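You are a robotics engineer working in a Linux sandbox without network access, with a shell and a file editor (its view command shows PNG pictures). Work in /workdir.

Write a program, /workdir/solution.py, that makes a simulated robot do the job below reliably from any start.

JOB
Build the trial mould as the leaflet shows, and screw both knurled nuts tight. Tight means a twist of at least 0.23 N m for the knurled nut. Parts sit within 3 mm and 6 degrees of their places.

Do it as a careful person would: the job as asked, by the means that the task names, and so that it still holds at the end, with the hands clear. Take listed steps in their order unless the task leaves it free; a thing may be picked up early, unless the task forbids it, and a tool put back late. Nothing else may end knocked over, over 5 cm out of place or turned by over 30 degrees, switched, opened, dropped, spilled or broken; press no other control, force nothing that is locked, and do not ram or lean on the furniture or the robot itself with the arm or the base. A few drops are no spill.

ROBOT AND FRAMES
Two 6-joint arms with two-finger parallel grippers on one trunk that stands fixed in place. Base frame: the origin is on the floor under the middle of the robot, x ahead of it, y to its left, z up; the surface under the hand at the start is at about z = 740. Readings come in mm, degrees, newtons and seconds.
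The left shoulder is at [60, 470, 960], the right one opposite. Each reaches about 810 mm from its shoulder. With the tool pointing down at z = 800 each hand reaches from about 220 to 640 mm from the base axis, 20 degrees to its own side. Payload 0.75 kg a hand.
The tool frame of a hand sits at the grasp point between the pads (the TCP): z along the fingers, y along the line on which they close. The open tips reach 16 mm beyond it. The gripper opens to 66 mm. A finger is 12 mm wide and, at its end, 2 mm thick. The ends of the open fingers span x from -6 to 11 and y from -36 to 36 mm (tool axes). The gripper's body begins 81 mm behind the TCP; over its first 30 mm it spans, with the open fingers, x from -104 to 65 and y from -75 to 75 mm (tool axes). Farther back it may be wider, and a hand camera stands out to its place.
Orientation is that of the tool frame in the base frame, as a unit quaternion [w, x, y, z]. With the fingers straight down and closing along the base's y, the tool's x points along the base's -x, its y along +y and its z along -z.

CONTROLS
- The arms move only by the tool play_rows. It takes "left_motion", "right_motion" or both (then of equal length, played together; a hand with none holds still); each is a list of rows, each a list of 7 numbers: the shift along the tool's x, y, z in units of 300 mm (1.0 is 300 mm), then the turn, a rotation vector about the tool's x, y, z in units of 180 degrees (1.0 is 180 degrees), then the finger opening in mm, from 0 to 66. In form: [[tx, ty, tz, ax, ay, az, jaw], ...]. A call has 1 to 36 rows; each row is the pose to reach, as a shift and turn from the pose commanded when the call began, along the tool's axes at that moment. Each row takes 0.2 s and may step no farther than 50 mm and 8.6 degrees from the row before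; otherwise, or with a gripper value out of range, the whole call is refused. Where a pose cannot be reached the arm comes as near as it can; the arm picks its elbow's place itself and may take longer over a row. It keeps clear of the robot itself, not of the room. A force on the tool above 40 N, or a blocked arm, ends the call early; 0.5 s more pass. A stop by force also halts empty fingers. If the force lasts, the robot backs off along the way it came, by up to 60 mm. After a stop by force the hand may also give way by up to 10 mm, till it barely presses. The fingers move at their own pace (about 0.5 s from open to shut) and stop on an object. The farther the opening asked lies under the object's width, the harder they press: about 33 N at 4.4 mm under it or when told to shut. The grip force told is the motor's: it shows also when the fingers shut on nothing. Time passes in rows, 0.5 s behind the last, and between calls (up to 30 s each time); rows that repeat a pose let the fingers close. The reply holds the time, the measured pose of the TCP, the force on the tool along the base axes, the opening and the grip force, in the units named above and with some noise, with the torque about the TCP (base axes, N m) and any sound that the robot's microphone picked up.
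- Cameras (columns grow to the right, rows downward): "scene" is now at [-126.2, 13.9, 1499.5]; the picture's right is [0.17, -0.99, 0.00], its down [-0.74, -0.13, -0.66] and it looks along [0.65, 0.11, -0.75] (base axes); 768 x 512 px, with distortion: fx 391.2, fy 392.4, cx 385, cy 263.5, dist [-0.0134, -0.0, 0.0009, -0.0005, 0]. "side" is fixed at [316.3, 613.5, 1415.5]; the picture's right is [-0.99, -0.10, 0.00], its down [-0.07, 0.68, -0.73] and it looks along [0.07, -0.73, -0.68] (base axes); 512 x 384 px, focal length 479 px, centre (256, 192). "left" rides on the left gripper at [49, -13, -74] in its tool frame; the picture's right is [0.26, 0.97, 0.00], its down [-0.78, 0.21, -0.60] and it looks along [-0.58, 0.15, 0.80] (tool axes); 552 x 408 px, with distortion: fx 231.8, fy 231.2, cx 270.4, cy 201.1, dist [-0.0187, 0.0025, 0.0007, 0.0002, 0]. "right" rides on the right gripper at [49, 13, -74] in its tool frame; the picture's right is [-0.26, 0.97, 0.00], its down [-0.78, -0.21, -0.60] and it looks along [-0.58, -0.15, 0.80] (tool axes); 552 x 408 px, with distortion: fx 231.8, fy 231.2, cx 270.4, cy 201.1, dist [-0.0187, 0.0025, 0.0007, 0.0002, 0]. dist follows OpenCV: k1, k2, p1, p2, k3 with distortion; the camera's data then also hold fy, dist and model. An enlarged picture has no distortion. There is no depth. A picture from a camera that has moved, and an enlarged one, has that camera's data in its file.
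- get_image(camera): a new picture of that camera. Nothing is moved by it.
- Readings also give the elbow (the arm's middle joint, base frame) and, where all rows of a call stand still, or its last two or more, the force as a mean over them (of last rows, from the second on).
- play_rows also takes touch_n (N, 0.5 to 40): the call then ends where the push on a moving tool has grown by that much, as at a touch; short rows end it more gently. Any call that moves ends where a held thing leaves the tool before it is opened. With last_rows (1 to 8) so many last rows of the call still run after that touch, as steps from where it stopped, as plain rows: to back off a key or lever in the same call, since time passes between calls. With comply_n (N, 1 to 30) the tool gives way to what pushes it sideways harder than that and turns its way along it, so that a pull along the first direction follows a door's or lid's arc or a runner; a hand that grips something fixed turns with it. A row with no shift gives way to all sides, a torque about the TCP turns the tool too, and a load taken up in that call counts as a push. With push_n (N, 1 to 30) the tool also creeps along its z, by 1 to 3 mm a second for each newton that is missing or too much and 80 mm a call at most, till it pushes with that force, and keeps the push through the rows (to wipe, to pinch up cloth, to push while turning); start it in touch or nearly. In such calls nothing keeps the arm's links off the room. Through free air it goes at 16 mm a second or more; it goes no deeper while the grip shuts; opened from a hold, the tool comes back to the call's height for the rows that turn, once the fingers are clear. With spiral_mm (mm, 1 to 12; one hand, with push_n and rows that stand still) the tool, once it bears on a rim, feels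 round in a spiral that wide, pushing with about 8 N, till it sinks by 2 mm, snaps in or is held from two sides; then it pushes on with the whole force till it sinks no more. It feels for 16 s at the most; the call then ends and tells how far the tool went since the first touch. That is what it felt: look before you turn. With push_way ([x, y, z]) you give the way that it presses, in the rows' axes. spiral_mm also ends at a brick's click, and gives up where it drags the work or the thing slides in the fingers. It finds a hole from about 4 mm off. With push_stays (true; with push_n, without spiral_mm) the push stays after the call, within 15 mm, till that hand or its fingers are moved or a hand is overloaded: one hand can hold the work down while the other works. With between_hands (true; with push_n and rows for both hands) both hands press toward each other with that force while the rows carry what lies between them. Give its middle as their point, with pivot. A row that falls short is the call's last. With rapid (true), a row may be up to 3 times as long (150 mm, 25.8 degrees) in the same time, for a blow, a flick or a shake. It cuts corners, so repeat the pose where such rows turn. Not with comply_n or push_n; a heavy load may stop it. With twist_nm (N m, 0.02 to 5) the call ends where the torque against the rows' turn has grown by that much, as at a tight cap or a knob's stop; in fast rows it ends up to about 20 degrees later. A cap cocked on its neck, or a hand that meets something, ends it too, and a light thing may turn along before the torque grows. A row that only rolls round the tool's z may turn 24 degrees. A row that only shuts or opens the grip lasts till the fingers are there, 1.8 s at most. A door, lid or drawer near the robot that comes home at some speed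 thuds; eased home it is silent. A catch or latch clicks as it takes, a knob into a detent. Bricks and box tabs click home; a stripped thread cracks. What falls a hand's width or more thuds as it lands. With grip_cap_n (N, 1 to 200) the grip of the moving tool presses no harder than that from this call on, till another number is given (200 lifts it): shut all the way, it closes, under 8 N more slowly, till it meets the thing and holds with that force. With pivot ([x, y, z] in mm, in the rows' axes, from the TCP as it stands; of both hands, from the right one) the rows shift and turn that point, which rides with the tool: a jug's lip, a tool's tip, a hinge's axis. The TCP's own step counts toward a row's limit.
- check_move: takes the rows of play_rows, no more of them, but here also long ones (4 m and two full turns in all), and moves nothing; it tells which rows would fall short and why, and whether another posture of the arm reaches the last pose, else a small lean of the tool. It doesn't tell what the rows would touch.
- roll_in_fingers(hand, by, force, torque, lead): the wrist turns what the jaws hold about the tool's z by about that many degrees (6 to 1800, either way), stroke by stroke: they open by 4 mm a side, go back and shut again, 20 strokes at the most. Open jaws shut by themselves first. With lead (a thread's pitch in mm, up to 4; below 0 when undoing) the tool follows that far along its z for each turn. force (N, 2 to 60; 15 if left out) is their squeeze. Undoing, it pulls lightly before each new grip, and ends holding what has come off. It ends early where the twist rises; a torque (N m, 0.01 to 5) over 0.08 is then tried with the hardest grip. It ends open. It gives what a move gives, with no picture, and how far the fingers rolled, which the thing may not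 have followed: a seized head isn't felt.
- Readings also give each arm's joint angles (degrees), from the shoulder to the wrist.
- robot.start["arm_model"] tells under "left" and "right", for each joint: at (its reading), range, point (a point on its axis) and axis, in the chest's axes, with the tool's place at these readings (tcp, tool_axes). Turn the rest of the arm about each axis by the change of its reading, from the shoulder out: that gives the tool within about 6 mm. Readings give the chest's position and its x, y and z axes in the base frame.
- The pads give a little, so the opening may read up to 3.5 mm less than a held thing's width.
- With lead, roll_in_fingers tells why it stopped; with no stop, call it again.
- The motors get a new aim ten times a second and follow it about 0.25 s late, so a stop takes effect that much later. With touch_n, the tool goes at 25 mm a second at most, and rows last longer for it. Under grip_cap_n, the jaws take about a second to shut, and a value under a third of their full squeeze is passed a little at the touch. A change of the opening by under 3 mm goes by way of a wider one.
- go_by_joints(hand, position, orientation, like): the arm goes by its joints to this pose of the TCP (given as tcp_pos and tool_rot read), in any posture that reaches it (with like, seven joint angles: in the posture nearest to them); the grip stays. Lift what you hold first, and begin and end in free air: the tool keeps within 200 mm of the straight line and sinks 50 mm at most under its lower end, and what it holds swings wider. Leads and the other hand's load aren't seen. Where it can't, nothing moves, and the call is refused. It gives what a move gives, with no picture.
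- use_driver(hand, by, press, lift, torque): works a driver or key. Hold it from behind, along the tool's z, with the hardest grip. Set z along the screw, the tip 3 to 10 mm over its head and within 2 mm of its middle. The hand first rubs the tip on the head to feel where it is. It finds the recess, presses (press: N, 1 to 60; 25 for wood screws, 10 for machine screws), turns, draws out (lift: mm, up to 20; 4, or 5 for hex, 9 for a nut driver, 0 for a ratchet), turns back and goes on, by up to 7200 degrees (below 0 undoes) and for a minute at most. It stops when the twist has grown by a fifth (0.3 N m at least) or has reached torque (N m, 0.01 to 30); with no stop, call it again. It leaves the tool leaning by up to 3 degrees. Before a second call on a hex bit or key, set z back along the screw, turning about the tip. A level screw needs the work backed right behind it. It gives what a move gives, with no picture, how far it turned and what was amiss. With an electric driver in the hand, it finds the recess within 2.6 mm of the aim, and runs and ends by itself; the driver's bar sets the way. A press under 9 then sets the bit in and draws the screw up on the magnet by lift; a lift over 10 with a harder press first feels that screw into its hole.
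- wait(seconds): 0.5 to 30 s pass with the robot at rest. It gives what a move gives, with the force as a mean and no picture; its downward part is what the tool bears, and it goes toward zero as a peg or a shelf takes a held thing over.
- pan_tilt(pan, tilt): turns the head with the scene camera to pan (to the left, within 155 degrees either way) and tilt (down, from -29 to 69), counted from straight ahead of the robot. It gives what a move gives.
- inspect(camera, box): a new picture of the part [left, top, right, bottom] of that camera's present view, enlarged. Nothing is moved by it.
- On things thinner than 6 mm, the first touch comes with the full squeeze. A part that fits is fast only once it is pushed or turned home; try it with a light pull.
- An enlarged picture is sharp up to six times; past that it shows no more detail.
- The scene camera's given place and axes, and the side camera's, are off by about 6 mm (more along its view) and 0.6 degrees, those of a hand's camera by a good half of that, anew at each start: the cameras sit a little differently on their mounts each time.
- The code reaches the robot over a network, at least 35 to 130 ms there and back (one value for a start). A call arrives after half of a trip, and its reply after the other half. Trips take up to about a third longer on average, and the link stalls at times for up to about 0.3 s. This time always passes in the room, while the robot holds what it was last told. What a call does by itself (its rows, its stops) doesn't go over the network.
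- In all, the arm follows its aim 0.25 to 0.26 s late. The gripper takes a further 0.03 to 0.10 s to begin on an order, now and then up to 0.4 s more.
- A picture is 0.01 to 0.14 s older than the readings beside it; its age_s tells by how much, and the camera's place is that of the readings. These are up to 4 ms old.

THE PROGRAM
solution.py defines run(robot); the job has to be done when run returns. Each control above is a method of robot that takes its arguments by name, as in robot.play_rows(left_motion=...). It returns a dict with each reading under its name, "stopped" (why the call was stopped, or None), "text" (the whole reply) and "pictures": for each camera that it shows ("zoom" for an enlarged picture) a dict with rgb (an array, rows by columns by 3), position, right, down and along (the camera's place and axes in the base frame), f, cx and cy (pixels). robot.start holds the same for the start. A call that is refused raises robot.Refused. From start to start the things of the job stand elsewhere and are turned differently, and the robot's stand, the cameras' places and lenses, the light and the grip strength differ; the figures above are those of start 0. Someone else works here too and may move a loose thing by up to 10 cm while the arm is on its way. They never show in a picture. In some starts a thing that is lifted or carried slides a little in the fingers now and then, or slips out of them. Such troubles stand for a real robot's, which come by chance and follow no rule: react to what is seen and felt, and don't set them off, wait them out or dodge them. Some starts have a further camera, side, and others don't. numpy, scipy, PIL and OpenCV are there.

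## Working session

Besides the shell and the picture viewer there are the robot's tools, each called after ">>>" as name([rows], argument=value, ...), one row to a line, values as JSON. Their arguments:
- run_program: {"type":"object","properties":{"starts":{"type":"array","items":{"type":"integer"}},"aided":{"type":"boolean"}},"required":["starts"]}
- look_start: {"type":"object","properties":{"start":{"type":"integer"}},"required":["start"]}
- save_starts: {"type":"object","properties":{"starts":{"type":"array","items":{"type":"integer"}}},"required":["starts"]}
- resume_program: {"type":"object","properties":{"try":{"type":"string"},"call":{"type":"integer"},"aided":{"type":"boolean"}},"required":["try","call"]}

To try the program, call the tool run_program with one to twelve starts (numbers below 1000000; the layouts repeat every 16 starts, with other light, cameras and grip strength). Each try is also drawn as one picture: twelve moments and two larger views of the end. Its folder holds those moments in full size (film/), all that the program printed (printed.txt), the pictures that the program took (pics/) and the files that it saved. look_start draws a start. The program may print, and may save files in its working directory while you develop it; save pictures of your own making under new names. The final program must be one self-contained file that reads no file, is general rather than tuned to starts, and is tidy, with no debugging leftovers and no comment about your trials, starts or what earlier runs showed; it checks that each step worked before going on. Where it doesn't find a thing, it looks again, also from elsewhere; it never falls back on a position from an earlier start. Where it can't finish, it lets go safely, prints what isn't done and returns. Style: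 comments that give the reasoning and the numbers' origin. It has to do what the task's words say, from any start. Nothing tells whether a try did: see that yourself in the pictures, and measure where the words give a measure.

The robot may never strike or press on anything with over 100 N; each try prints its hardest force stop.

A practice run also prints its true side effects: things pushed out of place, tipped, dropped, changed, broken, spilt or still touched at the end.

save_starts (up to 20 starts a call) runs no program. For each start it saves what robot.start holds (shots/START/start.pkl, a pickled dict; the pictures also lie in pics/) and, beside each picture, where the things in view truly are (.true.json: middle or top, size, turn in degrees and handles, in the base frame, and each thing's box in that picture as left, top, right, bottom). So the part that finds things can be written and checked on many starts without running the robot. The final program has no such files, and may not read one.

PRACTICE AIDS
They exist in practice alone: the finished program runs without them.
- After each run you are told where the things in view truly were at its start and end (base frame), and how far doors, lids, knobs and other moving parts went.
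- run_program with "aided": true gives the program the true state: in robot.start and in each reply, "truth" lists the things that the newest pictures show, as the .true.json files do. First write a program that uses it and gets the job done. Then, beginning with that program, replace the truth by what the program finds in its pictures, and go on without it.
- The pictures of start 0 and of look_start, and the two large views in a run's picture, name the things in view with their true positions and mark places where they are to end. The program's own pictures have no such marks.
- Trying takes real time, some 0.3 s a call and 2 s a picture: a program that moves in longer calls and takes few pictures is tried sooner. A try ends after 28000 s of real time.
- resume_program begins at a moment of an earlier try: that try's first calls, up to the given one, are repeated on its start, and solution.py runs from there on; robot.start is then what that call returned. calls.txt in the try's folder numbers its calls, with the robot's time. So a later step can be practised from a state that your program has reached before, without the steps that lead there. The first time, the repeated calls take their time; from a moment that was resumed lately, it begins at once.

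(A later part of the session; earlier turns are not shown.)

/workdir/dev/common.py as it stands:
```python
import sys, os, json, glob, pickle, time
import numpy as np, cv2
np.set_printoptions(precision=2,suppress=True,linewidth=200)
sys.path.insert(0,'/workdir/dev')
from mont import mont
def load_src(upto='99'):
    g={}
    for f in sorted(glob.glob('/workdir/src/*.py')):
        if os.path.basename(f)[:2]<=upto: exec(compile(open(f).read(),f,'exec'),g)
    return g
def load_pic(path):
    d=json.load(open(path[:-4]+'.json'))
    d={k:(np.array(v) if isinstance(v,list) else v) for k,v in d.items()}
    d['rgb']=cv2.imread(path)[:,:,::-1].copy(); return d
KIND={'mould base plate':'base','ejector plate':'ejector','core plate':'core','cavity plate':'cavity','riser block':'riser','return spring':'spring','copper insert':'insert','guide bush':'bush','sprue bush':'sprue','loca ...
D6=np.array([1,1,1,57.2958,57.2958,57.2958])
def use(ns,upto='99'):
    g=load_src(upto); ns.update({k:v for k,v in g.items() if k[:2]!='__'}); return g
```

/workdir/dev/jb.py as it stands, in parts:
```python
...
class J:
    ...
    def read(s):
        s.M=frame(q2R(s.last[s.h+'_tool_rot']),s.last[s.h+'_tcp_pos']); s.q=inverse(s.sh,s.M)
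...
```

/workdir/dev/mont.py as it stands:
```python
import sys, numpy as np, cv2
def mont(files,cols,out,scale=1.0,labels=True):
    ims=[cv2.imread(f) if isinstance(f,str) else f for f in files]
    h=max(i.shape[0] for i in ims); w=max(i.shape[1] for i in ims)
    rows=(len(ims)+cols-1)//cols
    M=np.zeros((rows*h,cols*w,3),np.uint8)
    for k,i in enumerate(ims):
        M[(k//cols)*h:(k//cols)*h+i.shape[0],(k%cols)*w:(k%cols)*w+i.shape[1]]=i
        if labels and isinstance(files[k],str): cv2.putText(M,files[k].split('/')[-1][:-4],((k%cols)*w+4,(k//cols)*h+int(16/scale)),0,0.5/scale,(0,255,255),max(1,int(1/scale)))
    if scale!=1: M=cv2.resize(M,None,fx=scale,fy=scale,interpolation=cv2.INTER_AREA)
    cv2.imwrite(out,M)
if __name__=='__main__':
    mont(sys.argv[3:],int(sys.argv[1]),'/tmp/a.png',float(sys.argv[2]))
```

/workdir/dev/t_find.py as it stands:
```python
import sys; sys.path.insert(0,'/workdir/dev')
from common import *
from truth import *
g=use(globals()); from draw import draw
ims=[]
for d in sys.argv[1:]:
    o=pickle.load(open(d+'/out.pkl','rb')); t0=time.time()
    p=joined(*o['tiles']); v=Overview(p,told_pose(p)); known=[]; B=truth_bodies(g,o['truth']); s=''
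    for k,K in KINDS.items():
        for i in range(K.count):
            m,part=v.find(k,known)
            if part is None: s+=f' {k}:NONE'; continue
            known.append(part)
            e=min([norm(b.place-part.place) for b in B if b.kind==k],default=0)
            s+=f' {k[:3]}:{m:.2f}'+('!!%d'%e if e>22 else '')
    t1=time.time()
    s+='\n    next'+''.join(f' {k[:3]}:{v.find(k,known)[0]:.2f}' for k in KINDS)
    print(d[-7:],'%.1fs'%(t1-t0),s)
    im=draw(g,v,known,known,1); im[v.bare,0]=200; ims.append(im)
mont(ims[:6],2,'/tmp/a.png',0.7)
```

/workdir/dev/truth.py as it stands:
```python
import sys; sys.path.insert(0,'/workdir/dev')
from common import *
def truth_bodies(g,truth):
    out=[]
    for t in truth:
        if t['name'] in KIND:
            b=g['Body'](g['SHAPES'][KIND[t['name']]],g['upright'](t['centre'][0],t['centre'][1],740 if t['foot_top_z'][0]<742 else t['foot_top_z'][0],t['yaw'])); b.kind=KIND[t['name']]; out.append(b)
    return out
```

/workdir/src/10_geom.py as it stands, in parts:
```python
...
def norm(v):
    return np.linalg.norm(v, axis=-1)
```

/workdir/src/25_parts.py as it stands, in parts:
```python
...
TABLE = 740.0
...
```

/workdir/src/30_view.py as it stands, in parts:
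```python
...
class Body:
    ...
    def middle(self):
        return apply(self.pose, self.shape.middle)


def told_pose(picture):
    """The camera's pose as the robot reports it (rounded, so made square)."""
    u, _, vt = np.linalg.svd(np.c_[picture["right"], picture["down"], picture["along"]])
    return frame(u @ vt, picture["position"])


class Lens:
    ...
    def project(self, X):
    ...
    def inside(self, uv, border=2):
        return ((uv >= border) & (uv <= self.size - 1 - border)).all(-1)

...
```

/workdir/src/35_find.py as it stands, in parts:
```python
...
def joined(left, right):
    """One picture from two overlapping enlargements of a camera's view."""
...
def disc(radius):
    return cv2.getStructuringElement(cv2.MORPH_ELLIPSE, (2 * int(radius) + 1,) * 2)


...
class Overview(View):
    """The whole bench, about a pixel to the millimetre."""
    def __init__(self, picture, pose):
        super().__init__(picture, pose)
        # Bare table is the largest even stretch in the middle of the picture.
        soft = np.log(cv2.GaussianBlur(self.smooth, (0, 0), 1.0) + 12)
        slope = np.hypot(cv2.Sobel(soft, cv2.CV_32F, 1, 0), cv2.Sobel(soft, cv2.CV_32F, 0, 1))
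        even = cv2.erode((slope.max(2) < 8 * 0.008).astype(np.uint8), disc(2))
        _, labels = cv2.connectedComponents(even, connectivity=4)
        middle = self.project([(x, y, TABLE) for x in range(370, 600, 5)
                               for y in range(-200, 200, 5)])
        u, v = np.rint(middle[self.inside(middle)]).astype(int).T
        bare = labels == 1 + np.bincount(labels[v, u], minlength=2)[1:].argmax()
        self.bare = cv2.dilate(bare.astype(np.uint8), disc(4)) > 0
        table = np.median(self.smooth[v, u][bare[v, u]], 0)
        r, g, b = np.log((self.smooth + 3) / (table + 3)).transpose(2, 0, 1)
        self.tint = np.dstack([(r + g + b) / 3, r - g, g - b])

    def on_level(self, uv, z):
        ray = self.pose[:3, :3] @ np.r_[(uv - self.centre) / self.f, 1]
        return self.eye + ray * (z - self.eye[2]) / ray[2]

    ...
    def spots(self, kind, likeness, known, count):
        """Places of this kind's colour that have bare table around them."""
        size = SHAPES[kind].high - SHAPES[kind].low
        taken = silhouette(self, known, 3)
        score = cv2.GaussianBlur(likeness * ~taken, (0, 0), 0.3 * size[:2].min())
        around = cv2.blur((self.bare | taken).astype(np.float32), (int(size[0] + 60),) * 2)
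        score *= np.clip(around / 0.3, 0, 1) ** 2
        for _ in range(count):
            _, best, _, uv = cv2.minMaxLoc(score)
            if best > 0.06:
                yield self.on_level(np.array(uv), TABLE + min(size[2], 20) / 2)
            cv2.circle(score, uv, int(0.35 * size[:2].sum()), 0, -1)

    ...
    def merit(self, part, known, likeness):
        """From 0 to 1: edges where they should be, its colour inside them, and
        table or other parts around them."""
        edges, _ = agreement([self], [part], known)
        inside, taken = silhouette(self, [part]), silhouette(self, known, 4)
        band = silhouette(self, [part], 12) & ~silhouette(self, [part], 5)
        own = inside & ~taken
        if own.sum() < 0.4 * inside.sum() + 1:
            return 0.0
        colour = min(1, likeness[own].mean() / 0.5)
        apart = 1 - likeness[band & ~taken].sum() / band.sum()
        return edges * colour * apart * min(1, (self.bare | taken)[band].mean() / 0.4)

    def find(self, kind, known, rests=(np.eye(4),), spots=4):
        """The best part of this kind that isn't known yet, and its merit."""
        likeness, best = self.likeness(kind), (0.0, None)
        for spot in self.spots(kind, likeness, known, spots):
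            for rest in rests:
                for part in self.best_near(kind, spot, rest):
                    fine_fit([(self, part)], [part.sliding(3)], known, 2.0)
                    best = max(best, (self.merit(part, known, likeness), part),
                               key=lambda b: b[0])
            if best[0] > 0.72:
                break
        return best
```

View /tmp/a.png

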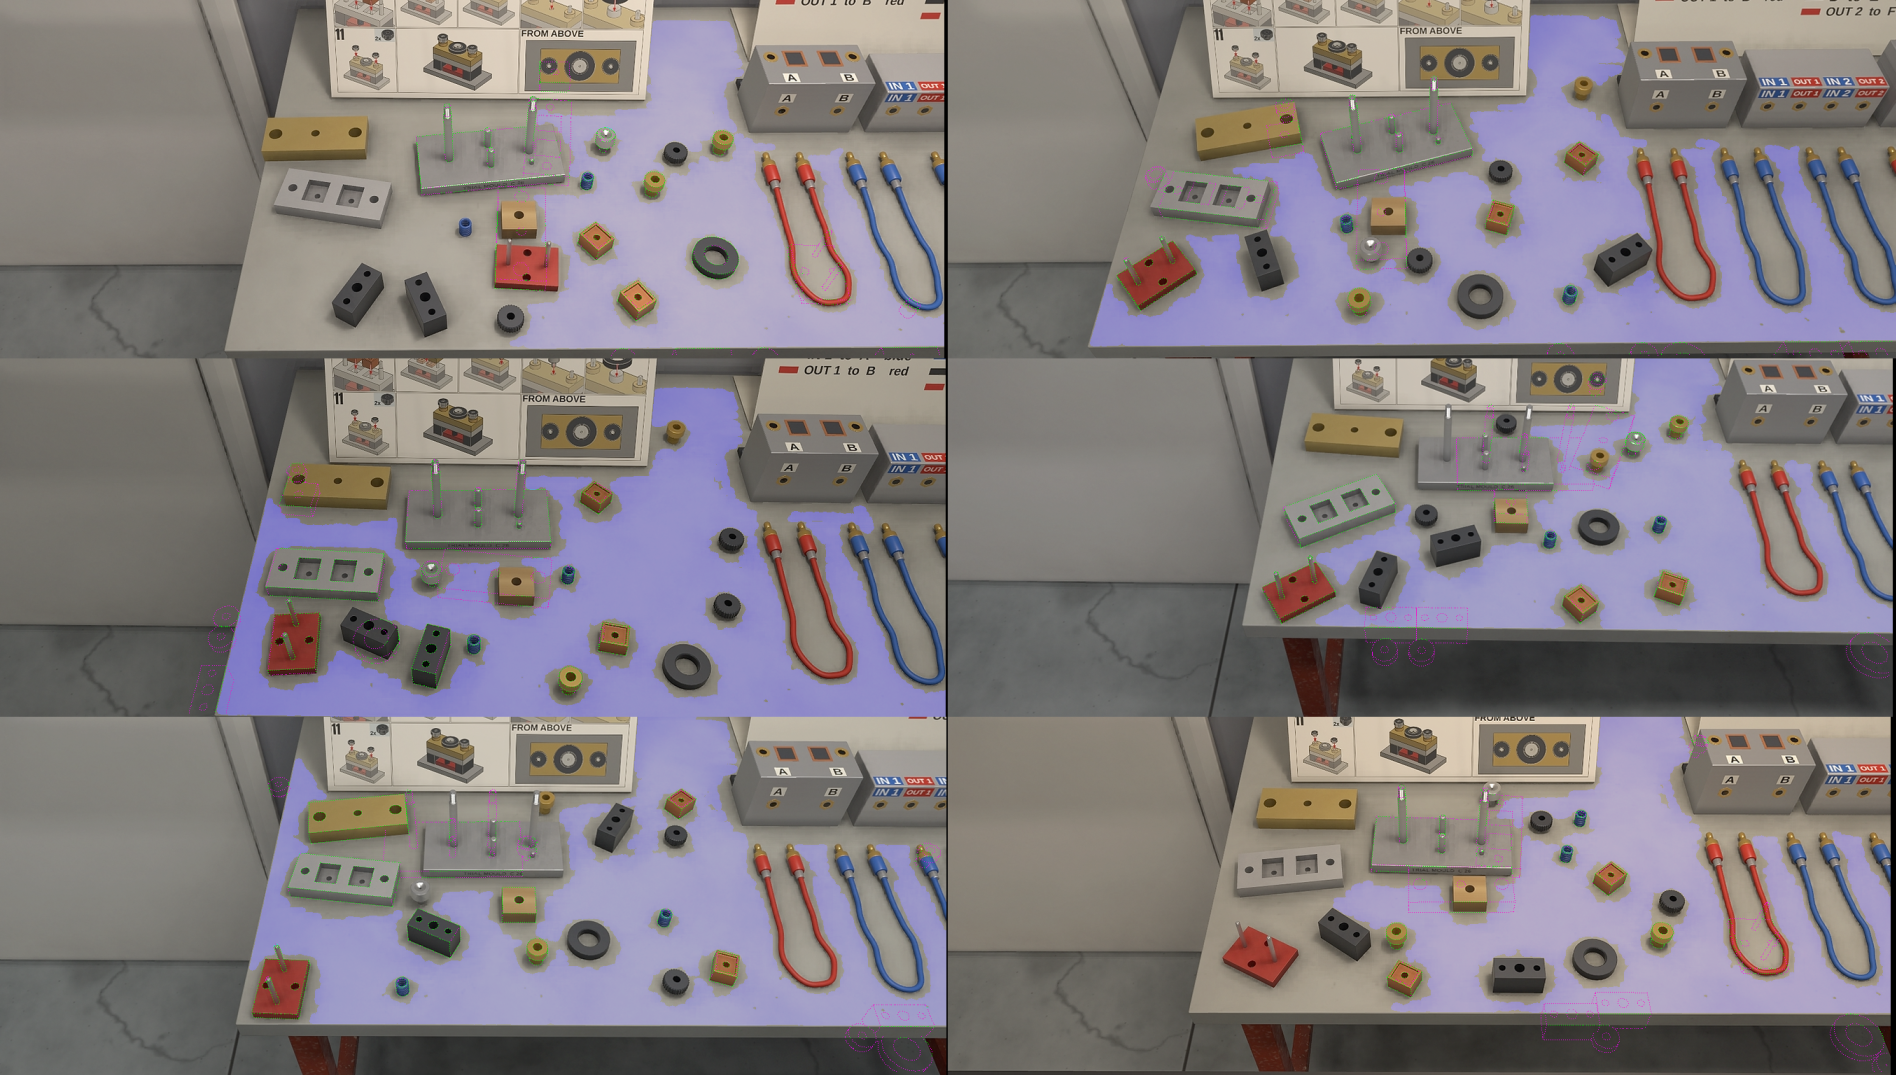

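```bash
cd /workdir; cat > /tmp/v.py <<'E'
import sys; sys.path.insert(0,'/workdir/dev')
from common import *
g=use(globals())
ims=[]
for s in (0,4,8,3):
    o=pickle.load(open(f'runs/011_start{s}/out.pkl','rb'))
    p=joined(*o['tiles']); v=Overview(p,told_pose(p))
    t=cv2.GaussianBlur(v.tint,(0,0),1.2)
    im=np.clip(128+np.dstack([t[...,2]*1500,t[...,0]*200,t[...,1]*1500]),0,255).astype(np.uint8)
    soft = np.log(v.smooth + 12)
    slope = np.hypot(cv2.Sobel(soft, cv2.CV_32F, 1, 0), cv2.Sobel(soft, cv2.CV_32F, 0, 1)).mean(2)/8
    ims+=[im,cv2.cvtColor(np.clip(slope*255/0.05,0,255).astype(np.uint8),cv2.COLOR_GRAY2BGR)]
mont(ims,2,'/tmp/a.png',0.65)
E
python /tmp/v.py
```

```text
(no output)
```

View /tmp/a.png

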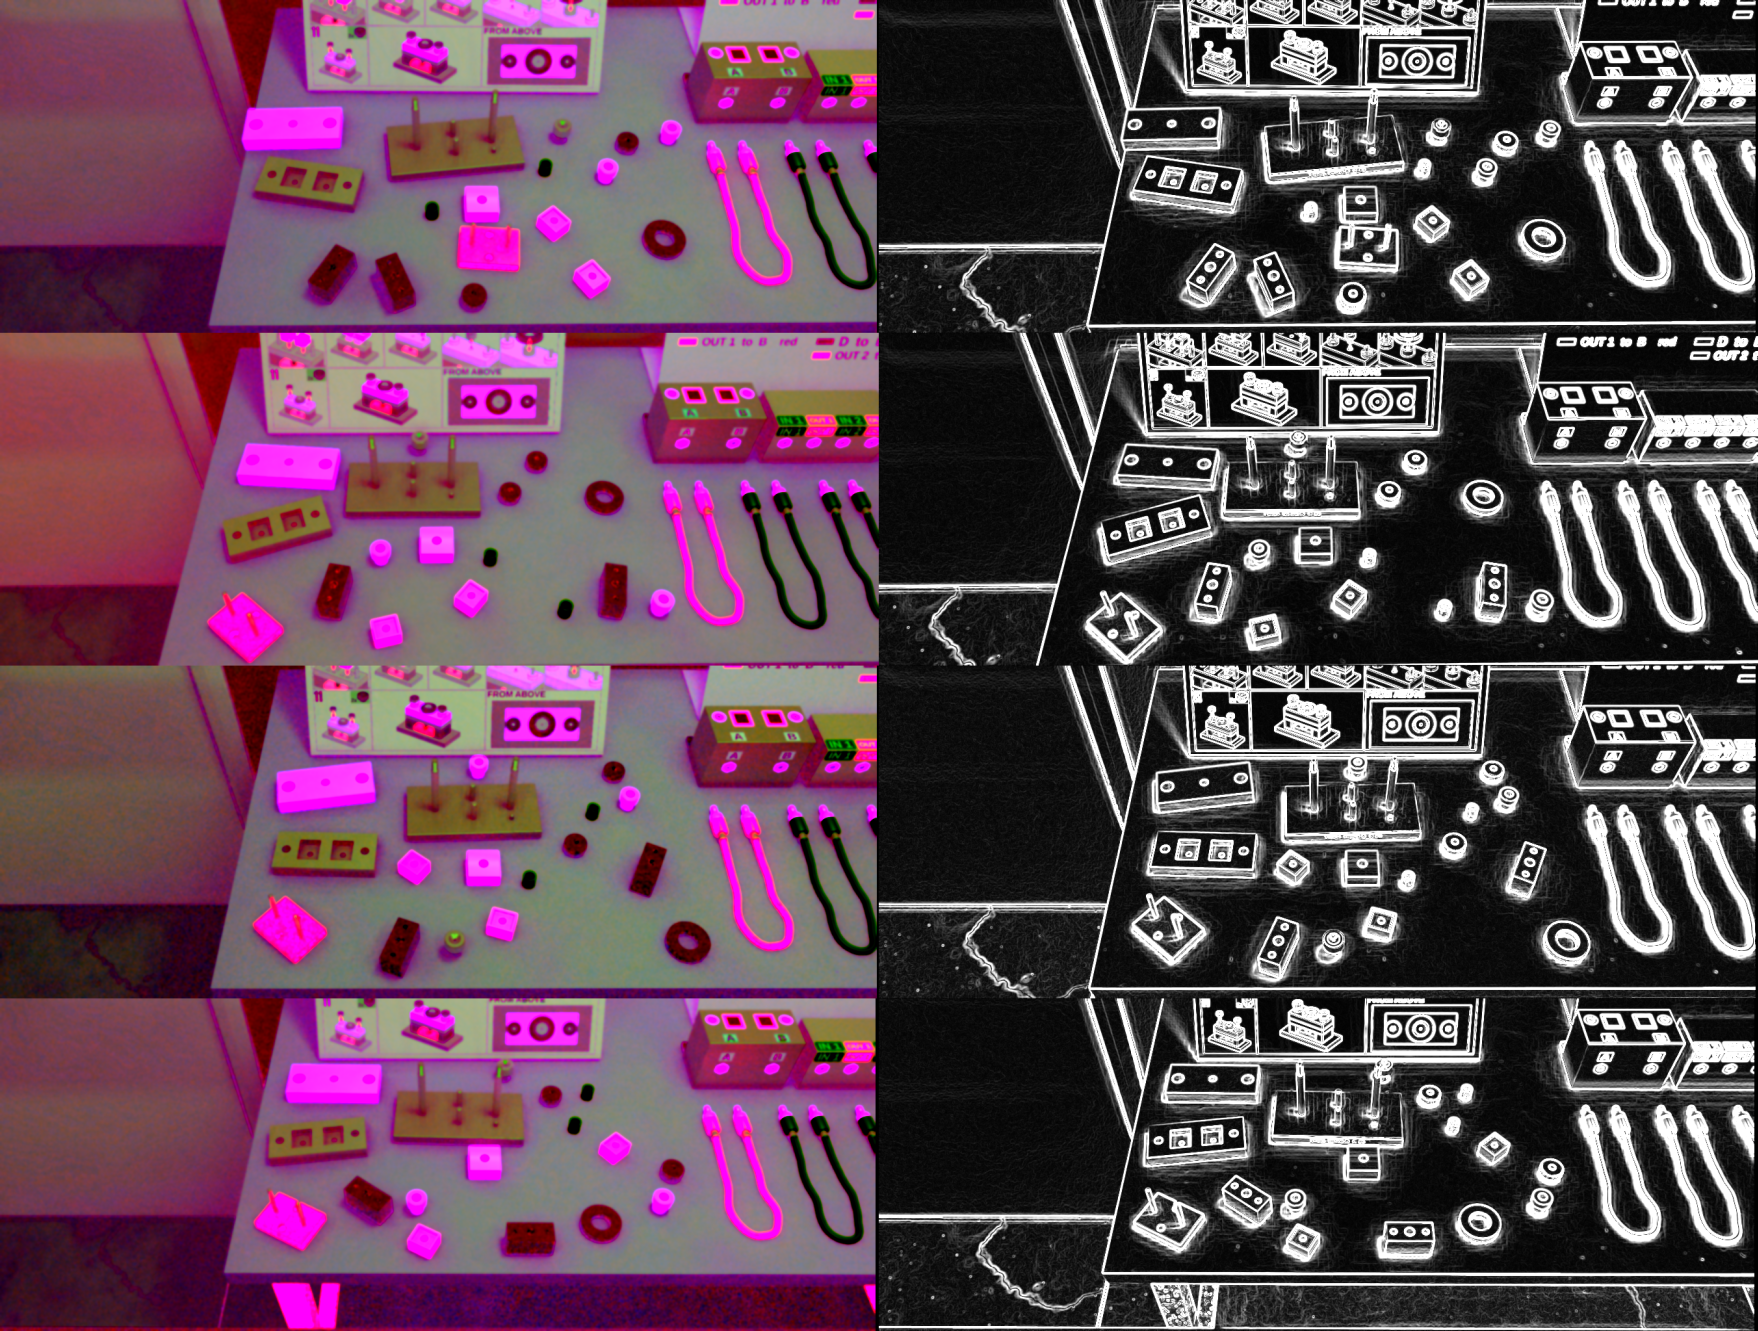

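```bash
cd /workdir; python - <<'E'
s=open('src/35_find.py').read()
a=s.index("        # Bare table is the largest"); b=s.index("    def on_level")
s=s[:a]+'''        middle = self.project([(x, y, TABLE) for x in range(370, 600, 4)
                               for y in range(-200, 200, 4)])
        u, v = np.rint(middle[self.inside(middle)]).astype(int).T
        # The table's colour is the commonest one there; the median, taken anew
        # over the nearer half of the samples, closes in on it.
        logs = np.log(self.smooth + 3)
        r, g, b = logs.transpose(2, 0, 1)
        tint = np.dstack([logs.mean(2), r - g, g - b])
        table = np.median(tint[v, u], 0)
        for _ in range(3):
            off = norm((tint[v, u] - table) * [0.1, 1, 1])
            table = np.median(tint[v, u][off <= np.median(off)], 0)
        self.tint = tint - table
        # Bare table has that tint, shadows included, and no edge runs across it.
        soft = cv2.GaussianBlur(self.tint, (0, 0), 1.2)
        slope = np.hypot(*np.gradient(self.tint[..., 0]))
        even = ((norm(soft[..., 1:]) < 0.03) & (np.abs(soft[..., 0] + 0.15) < 0.4)
                & (slope < 0.035)).astype(np.uint8)
        _, labels = cv2.connectedComponents(cv2.erode(even, disc(1)), connectivity=4)
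        counts = np.bincount(labels[v, u], minlength=labels.max() + 1)
        bare = (counts > 0.1 * counts[1:].max())[labels] & (labels > 0)
        self.bare = cv2.dilate(bare.astype(np.uint8), disc(3)) > 0
        self.bench = np.zeros_like(even)
        cv2.fillConvexPoly(self.bench, cv2.convexHull(cv2.findNonZero(bare.astype(np.uint8))), 1)

'''+s[b:]
s=s.replace("score = cv2.GaussianBlur(likeness * ~taken, (0, 0), 0.3 * size[:2].min())","score = cv2.GaussianBlur(likeness * ~taken * self.bench, (0, 0), 0.3 * size[:2].min())")
open('src/35_find.py','w').write(s)
E
python dev/t_find.py runs/011_start*
```

```text
_start0 5.1s  cav:0.90 cor:0.81 bas:0.63 eje:0.84 ris:0.86 ris:0.72 rin:0.86 blo:0.80 ins:0.74 ins:0.82 nut:0.78 nut:0.85 bus:0.88 bus:0.89 spr:0.83 spr:0.79 spr:0.13!!211
    next cav:0.07 cor:0.24 bas:0.15 eje:0.17 ris:0.19 rin:0.17 blo:0.07 ins:0.01 nut:0.19 bus:0.18 spr:0.31 spr:0.08
_start1 5.1s  cav:0.91 cor:0.52 bas:0.53 eje:0.84 ris:0.87 ris:0.79 rin:0.83 blo:0.88 ins:0.79 ins:0.69 nut:0.84 nut:0.86 bus:0.80 bus:0.86 spr:0.78 spr:0.86 spr:0.57
    next cav:0.03 cor:0.18 bas:0.13 eje:0.13 ris:0.13 rin:0.15 blo:0.07 ins:0.01 nut:0.14 bus:0.46 spr:0.30 spr:0.01
start10 4.9s  cav:0.79 cor:0.61 bas:0.55 eje:0.73 ris:0.82 ris:0.78 rin:0.86 blo:0.76 ins:0.80 ins:0.73 nut:0.83 nut:0.84 bus:0.80 bus:0.86 spr:0.77 spr:0.84 spr:0.53
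    next cav:0.11 cor:0.17 bas:0.14 eje:0.13 ris:0.16 rin:0.18 blo:0.00 ins:0.01 nut:0.16 bus:0.27 spr:0.29 spr:0.07
start11 6.5s  cav:0.89 cor:0.81 bas:0.62 eje:0.85 ris:0.84 ris:0.80 rin:0.84 blo:0.82 ins:0.75 ins:0.84 nut:0.76 nut:0.77 bus:0.83 bus:0.87 spr:0.82 spr:0.79 spr:0.08!!233
    next cav:0.13 cor:0.20 bas:0.17 eje:0.15 ris:0.16 rin:0.17 blo:0.11 ins:0.01 nut:0.21 bus:0.08 spr:0.31 spr:0.05
_start2 5.9s  cav:0.92 cor:0.82 bas:0.61 eje:0.85 ris:0.80 ris:0.84 rin:0.83 blo:0.84 ins:0.80 ins:0.64 nut:0.85 nut:0.84 bus:0.90 bus:0.80 spr:0.84 spr:0.80 spr:0.52
    next cav:0.04 cor:0.26 bas:0.16 eje:0.13 ris:0.20 rin:0.17 blo:0.07 ins:0.01 nut:0.22 bus:0.09 spr:0.38 spr:0.08
_start3 5.4s  cav:0.82 cor:0.84 bas:0.55 eje:0.79 ris:0.83 ris:0.85 rin:0.88 blo:0.83 ins:0.74 ins:0.77 nut:0.83 nut:0.83 bus:0.90 bus:0.90 spr:0.78 spr:0.81 spr:0.11!!286
    next cav:0.05 cor:0.17 bas:0.15 eje:0.14 ris:0.15 rin:0.18 blo:0.02 ins:0.00 nut:0.15 bus:0.08 spr:0.26 spr:0.01
_start4 5.4s  cav:0.91 cor:0.86 bas:0.64 eje:0.84 ris:0.80 ris:0.87 rin:0.81 blo:0.89 ins:0.86 ins:0.85 nut:0.87 nut:0.84 bus:0.88 bus:0.87 spr:0.81 spr:0.75 spr:0.10!!401
    next cav:0.02 cor:0.19 bas:0.14 eje:0.15 ris:0.17 rin:0.18 blo:0.02 ins:0.00 nut:0.14 bus:0.10 spr:0.45 spr:0.13
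_start5 5.9s  cav:0.79 cor:0.75 bas:0.53 eje:0.79 ris:0.75 ris:0.81 rin:0.73 blo:0.86 ins:0.67 ins:0.66 nut:0.79 nut:0.86 bus:0.86 bus:0.87 spr:0.72 spr:0.78 spr:0.01!!192
    next cav:0.08 cor:0.20 bas:0.18 eje:0.13 ris:0.22 rin:0.17 blo:0.09 ins:0.01 nut:0.22 bus:0.23 spr:0.27 spr:0.08
_start6 6.3s  cav:0.85 cor:0.48 bas:0.52 eje:0.78 ris:0.79 ris:0.66 rin:0.16!!381 blo:0.82 ins:0.75 ins:0.71 nut:0.07!!444 nut:0.16!!415 bus:0.85 bus:0.78 spr:0.74 spr:0.76 spr:0.74
    next cav:0.14 cor:0.20 bas:0.18 eje:0.14 ris:0.23 rin:0.86 blo:0.05 ins:0.01 nut:0.12 bus:0.10 spr:0.32 spr:0.17
_start7 5.7s  cav:0.86 cor:0.57 bas:0.61 eje:0.82 ris:0.84 ris:0.84 rin:0.83 blo:0.87 ins:0.82 ins:0.72 nut:0.82 nut:0.72 bus:0.89 bus:0.88 spr:0.81 spr:0.77 spr:0.68
    next cav:0.12 cor:0.21 bas:0.15 eje:0.14 ris:0.17 rin:0.13 blo:0.06 ins:0.00 nut:0.11 bus:0.08 spr:0.23 spr:0.05
_start8 7.1s  cav:0.84 cor:0.69 bas:0.52 eje:0.79 ris:0.81 ris:0.91 rin:0.87 blo:0.81 ins:0.79 ins:0.72 nut:0.81 nut:0.81 bus:0.83 bus:0.39!!331 spr:0.80 spr:0.81 spr:0.50
    next cav:0.10 cor:0.15 bas:0.15 eje:0.13 ris:0.19 rin:0.12 blo:0.00 ins:0.00 nut:0.15 bus:0.32 spr:0.19 spr:0.12
_start9 7.3s  cav:0.79 cor:0.50 bas:0.44 eje:0.75 ris:0.78 ris:0.73 rin:0.84 blo:0.81 ins:0.73 ins:0.72 nut:0.77 nut:0.80 bus:0.88 bus:0.86 spr:0.76 spr:0.81 spr:0.49
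    next cav:0.06 cor:0.19 bas:0.18 eje:0.12 ris:0.15 rin:0.14 blo:0.07 ins:0.01 nut:0.14 bus:0.09 spr:0.30 spr:0.13
```

View /tmp/a.png

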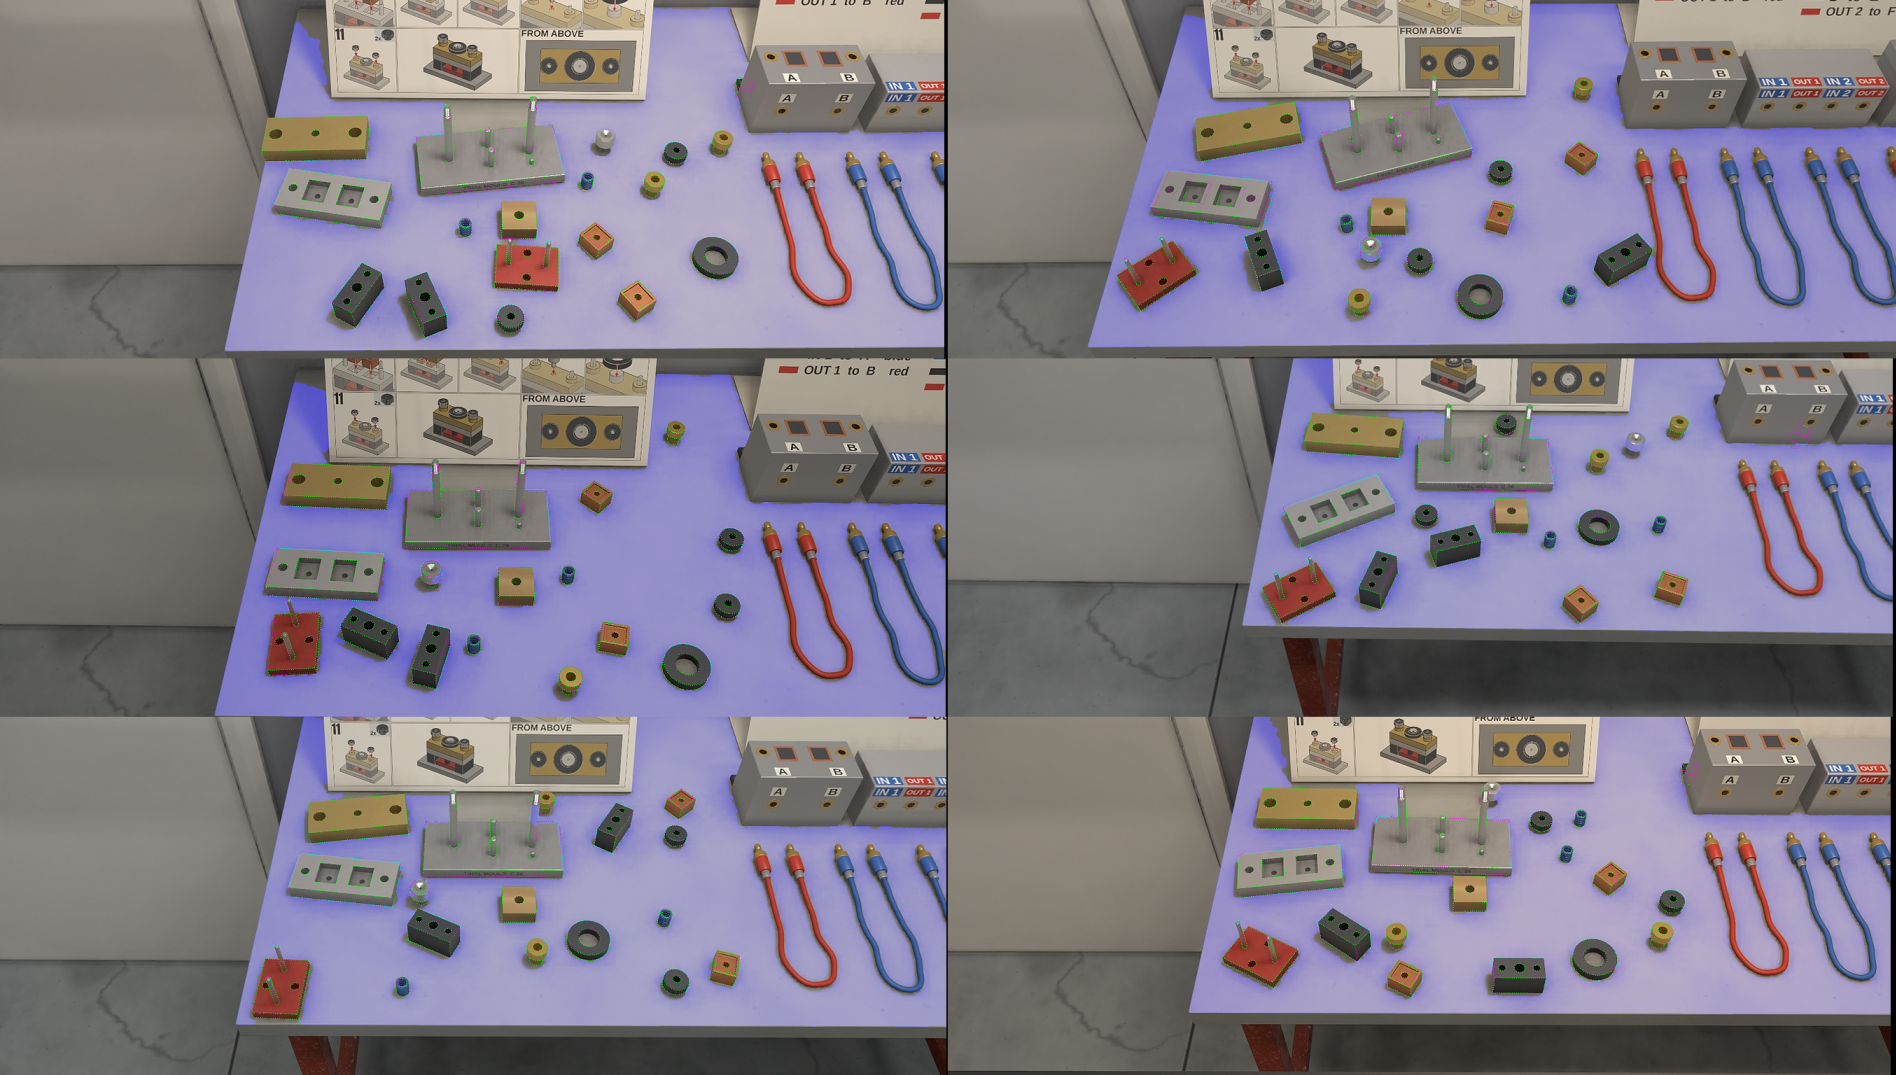

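```bash
cd /workdir; python - <<'E'
s=open('src/35_find.py').read()
s=s.replace('''        self.bench = np.zeros_like(even)''','''        self.plain = cv2.dilate(even, disc(2)) > 0
        self.bench = np.zeros_like(even)''')
a=s.index("        score = cv2.GaussianBlur(likeness"); b=s.index("        for _ in range(count)")
s=s[:a]+'''        new, width = likeness * ~taken * self.bench, size[:2].min()
        score = (cv2.GaussianBlur(new, (0, 0), 0.3 * width)
                 - cv2.blur(new, (int(3 * size[:2].max()),) * 2))
        around = cv2.blur((self.plain | taken).astype(np.float32), (int(size[0] + 50),) * 2)
        score *= np.clip(around / 0.55, 0, 1) ** 2
'''+s[b:]
s=s.replace("(self.bare | taken)[band].mean() / 0.4)","(self.plain | taken)[band].mean() / 0.6)").replace("spots=4","spots=8").replace("if best[0] > 0.72:","if best[0] > 0.55:").replace("            if best > 0.06:\n","            if best > 0.08:\n")
open('src/35_find.py','w').write(s)
E
python dev/t_find.py runs/011_start*
```

```text
_start0 4.7s  cav:0.90 cor:0.81 bas:0.63 eje:0.84 ris:0.86 ris:0.72 rin:0.86 blo:0.80 ins:0.74 ins:0.82 nut:0.85 nut:0.78 bus:0.88 bus:0.89 spr:0.79 spr:0.83 spr:0.69
    next cav:0.20 cor:0.19 bas:0.16 eje:0.17 ris:0.21 rin:0.18 blo:0.20 ins:0.00 nut:0.21 bus:0.18 spr:0.27 spr:0.11
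_start1 7.2s  cav:0.91 cor:0.74 bas:0.53 eje:0.84 ris:0.79 ris:0.87 rin:0.83 blo:0.88 ins:0.68 ins:0.79 nut:0.84 nut:0.86 bus:0.80 bus:0.86 spr:0.78 spr:0.86 spr:0.57
    next cav:0.21 cor:0.28 bas:0.14 eje:0.13 ris:0.20 rin:0.15 blo:0.19 ins:0.00 nut:0.42 bus:0.46 spr:0.30 spr:0.15
start10 4.7s  cav:0.79 cor:0.61 bas:0.55 eje:0.73 ris:0.78 ris:0.82 rin:0.86 blo:0.76 ins:0.73 ins:0.80 nut:0.83 nut:0.84 bus:0.80 bus:0.86 spr:0.77 spr:0.84 spr:0.53
    next cav:0.17 cor:0.19 bas:0.16 eje:0.14 ris:0.20 rin:0.19 blo:0.16 ins:0.00 nut:0.19 bus:0.27 spr:0.29 spr:0.13
start11 5.6s  cav:0.89 cor:0.81 bas:0.62 eje:0.85 ris:0.80 ris:0.84 rin:0.84 blo:0.82 ins:0.84 ins:0.75 nut:0.76 nut:0.77 bus:0.83 bus:0.87 spr:0.82 spr:0.79 spr:0.68
    next cav:0.20 cor:0.19 bas:0.16 eje:0.15 ris:0.19 rin:0.15 blo:0.16 ins:0.00 nut:0.22 bus:0.12 spr:0.30 spr:0.08
_start2 6.9s  cav:0.92 cor:0.82 bas:0.62 eje:0.85 ris:0.84 ris:0.80 rin:0.83 blo:0.84 ins:0.64 ins:0.80 nut:0.84 nut:0.85 bus:0.90 bus:0.80 spr:0.80 spr:0.84 spr:0.52
    next cav:0.18 cor:0.21 bas:0.16 eje:0.13 ris:0.20 rin:0.19 blo:0.21 ins:0.00 nut:0.22 bus:0.12 spr:0.37 spr:0.12
_start3 8.0s  cav:0.82 cor:0.84 bas:0.55 eje:0.79 ris:0.83 ris:0.86 rin:0.88 blo:0.83 ins:0.74 ins:0.77 nut:0.83 nut:0.83 bus:0.90 bus:0.90 spr:0.78 spr:0.81 spr:0.47
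    next cav:0.19 cor:0.24 bas:0.20 eje:0.15 ris:0.22 rin:0.14 blo:0.16 ins:0.00 nut:0.38 bus:0.09 spr:0.26 spr:0.11
_start4 5.1s  cav:0.91 cor:0.86 bas:0.64 eje:0.84 ris:0.80 ris:0.87 rin:0.81 blo:0.89 ins:0.86 ins:0.85 nut:0.87 nut:0.84 bus:0.88 bus:0.87 spr:0.81 spr:0.75 spr:0.66
    next cav:0.25 cor:0.21 bas:0.14 eje:0.15 ris:0.20 rin:0.14 blo:0.19 ins:0.00 nut:0.42 bus:0.11 spr:0.40 spr:0.13
_start5 6.2s  cav:0.79 cor:0.75 bas:0.53 eje:0.79 ris:0.75 ris:0.81 rin:0.73 blo:0.86 ins:0.67 ins:0.66 nut:0.79 nut:0.86 bus:0.86 bus:0.87 spr:0.72 spr:0.78 spr:0.71
    next cav:0.20 cor:0.18 bas:0.23 eje:0.12 ris:0.20 rin:0.20 blo:0.13 ins:0.00 nut:0.23 bus:0.23 spr:0.28 spr:0.12
_start6 10.7s  cav:0.85 cor:0.48 bas:0.52 eje:0.78 ris:0.79 ris:0.66 rin:0.86 blo:0.82 ins:0.75 ins:0.71 nut:0.83 nut:0.73 bus:0.85 bus:0.78 spr:0.74 spr:0.76 spr:0.74
    next cav:0.20 cor:0.21 bas:0.16 eje:0.14 ris:0.50 rin:0.17 blo:0.18 ins:0.00 nut:0.54 bus:0.29 spr:0.33 spr:0.17
_start7 4.7s  cav:0.86 cor:0.81 bas:0.61 eje:0.82 ris:0.84 ris:0.84 rin:0.83 blo:0.87 ins:0.72 ins:0.82 nut:0.82 nut:0.72 bus:0.89 bus:0.88 spr:0.77 spr:0.81 spr:0.68
    next cav:0.20 cor:0.19 bas:0.19 eje:0.13 ris:0.19 rin:0.20 blo:0.13 ins:0.00 nut:0.23 bus:0.11 spr:0.28 spr:0.13
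_start8 8.5s  cav:0.84 cor:0.69 bas:0.51 eje:0.79 ris:0.81 ris:0.91 rin:0.87 blo:0.81 ins:0.72 ins:0.79 nut:0.81 nut:0.81 bus:0.83 bus:0.83 spr:0.80 spr:0.81 spr:0.51
    next cav:0.17 cor:0.20 bas:0.13 eje:0.13 ris:0.21 rin:0.22 blo:0.15 ins:0.00 nut:0.20 bus:0.39 spr:0.20 spr:0.12
_start9 11.4s  cav:0.79 cor:0.70 bas:0.44 eje:0.75 ris:0.78 ris:0.73 rin:0.84 blo:0.81 ins:0.73 ins:0.72 nut:0.76 nut:0.80 bus:0.88 bus:0.86 spr:0.76 spr:0.81 spr:0.49
    next cav:0.18 cor:0.25 bas:0.15 eje:0.13 ris:0.18 rin:0.15 blo:0.19 ins:0.00 nut:0.22 bus:0.09 spr:0.32 spr:0.12
```

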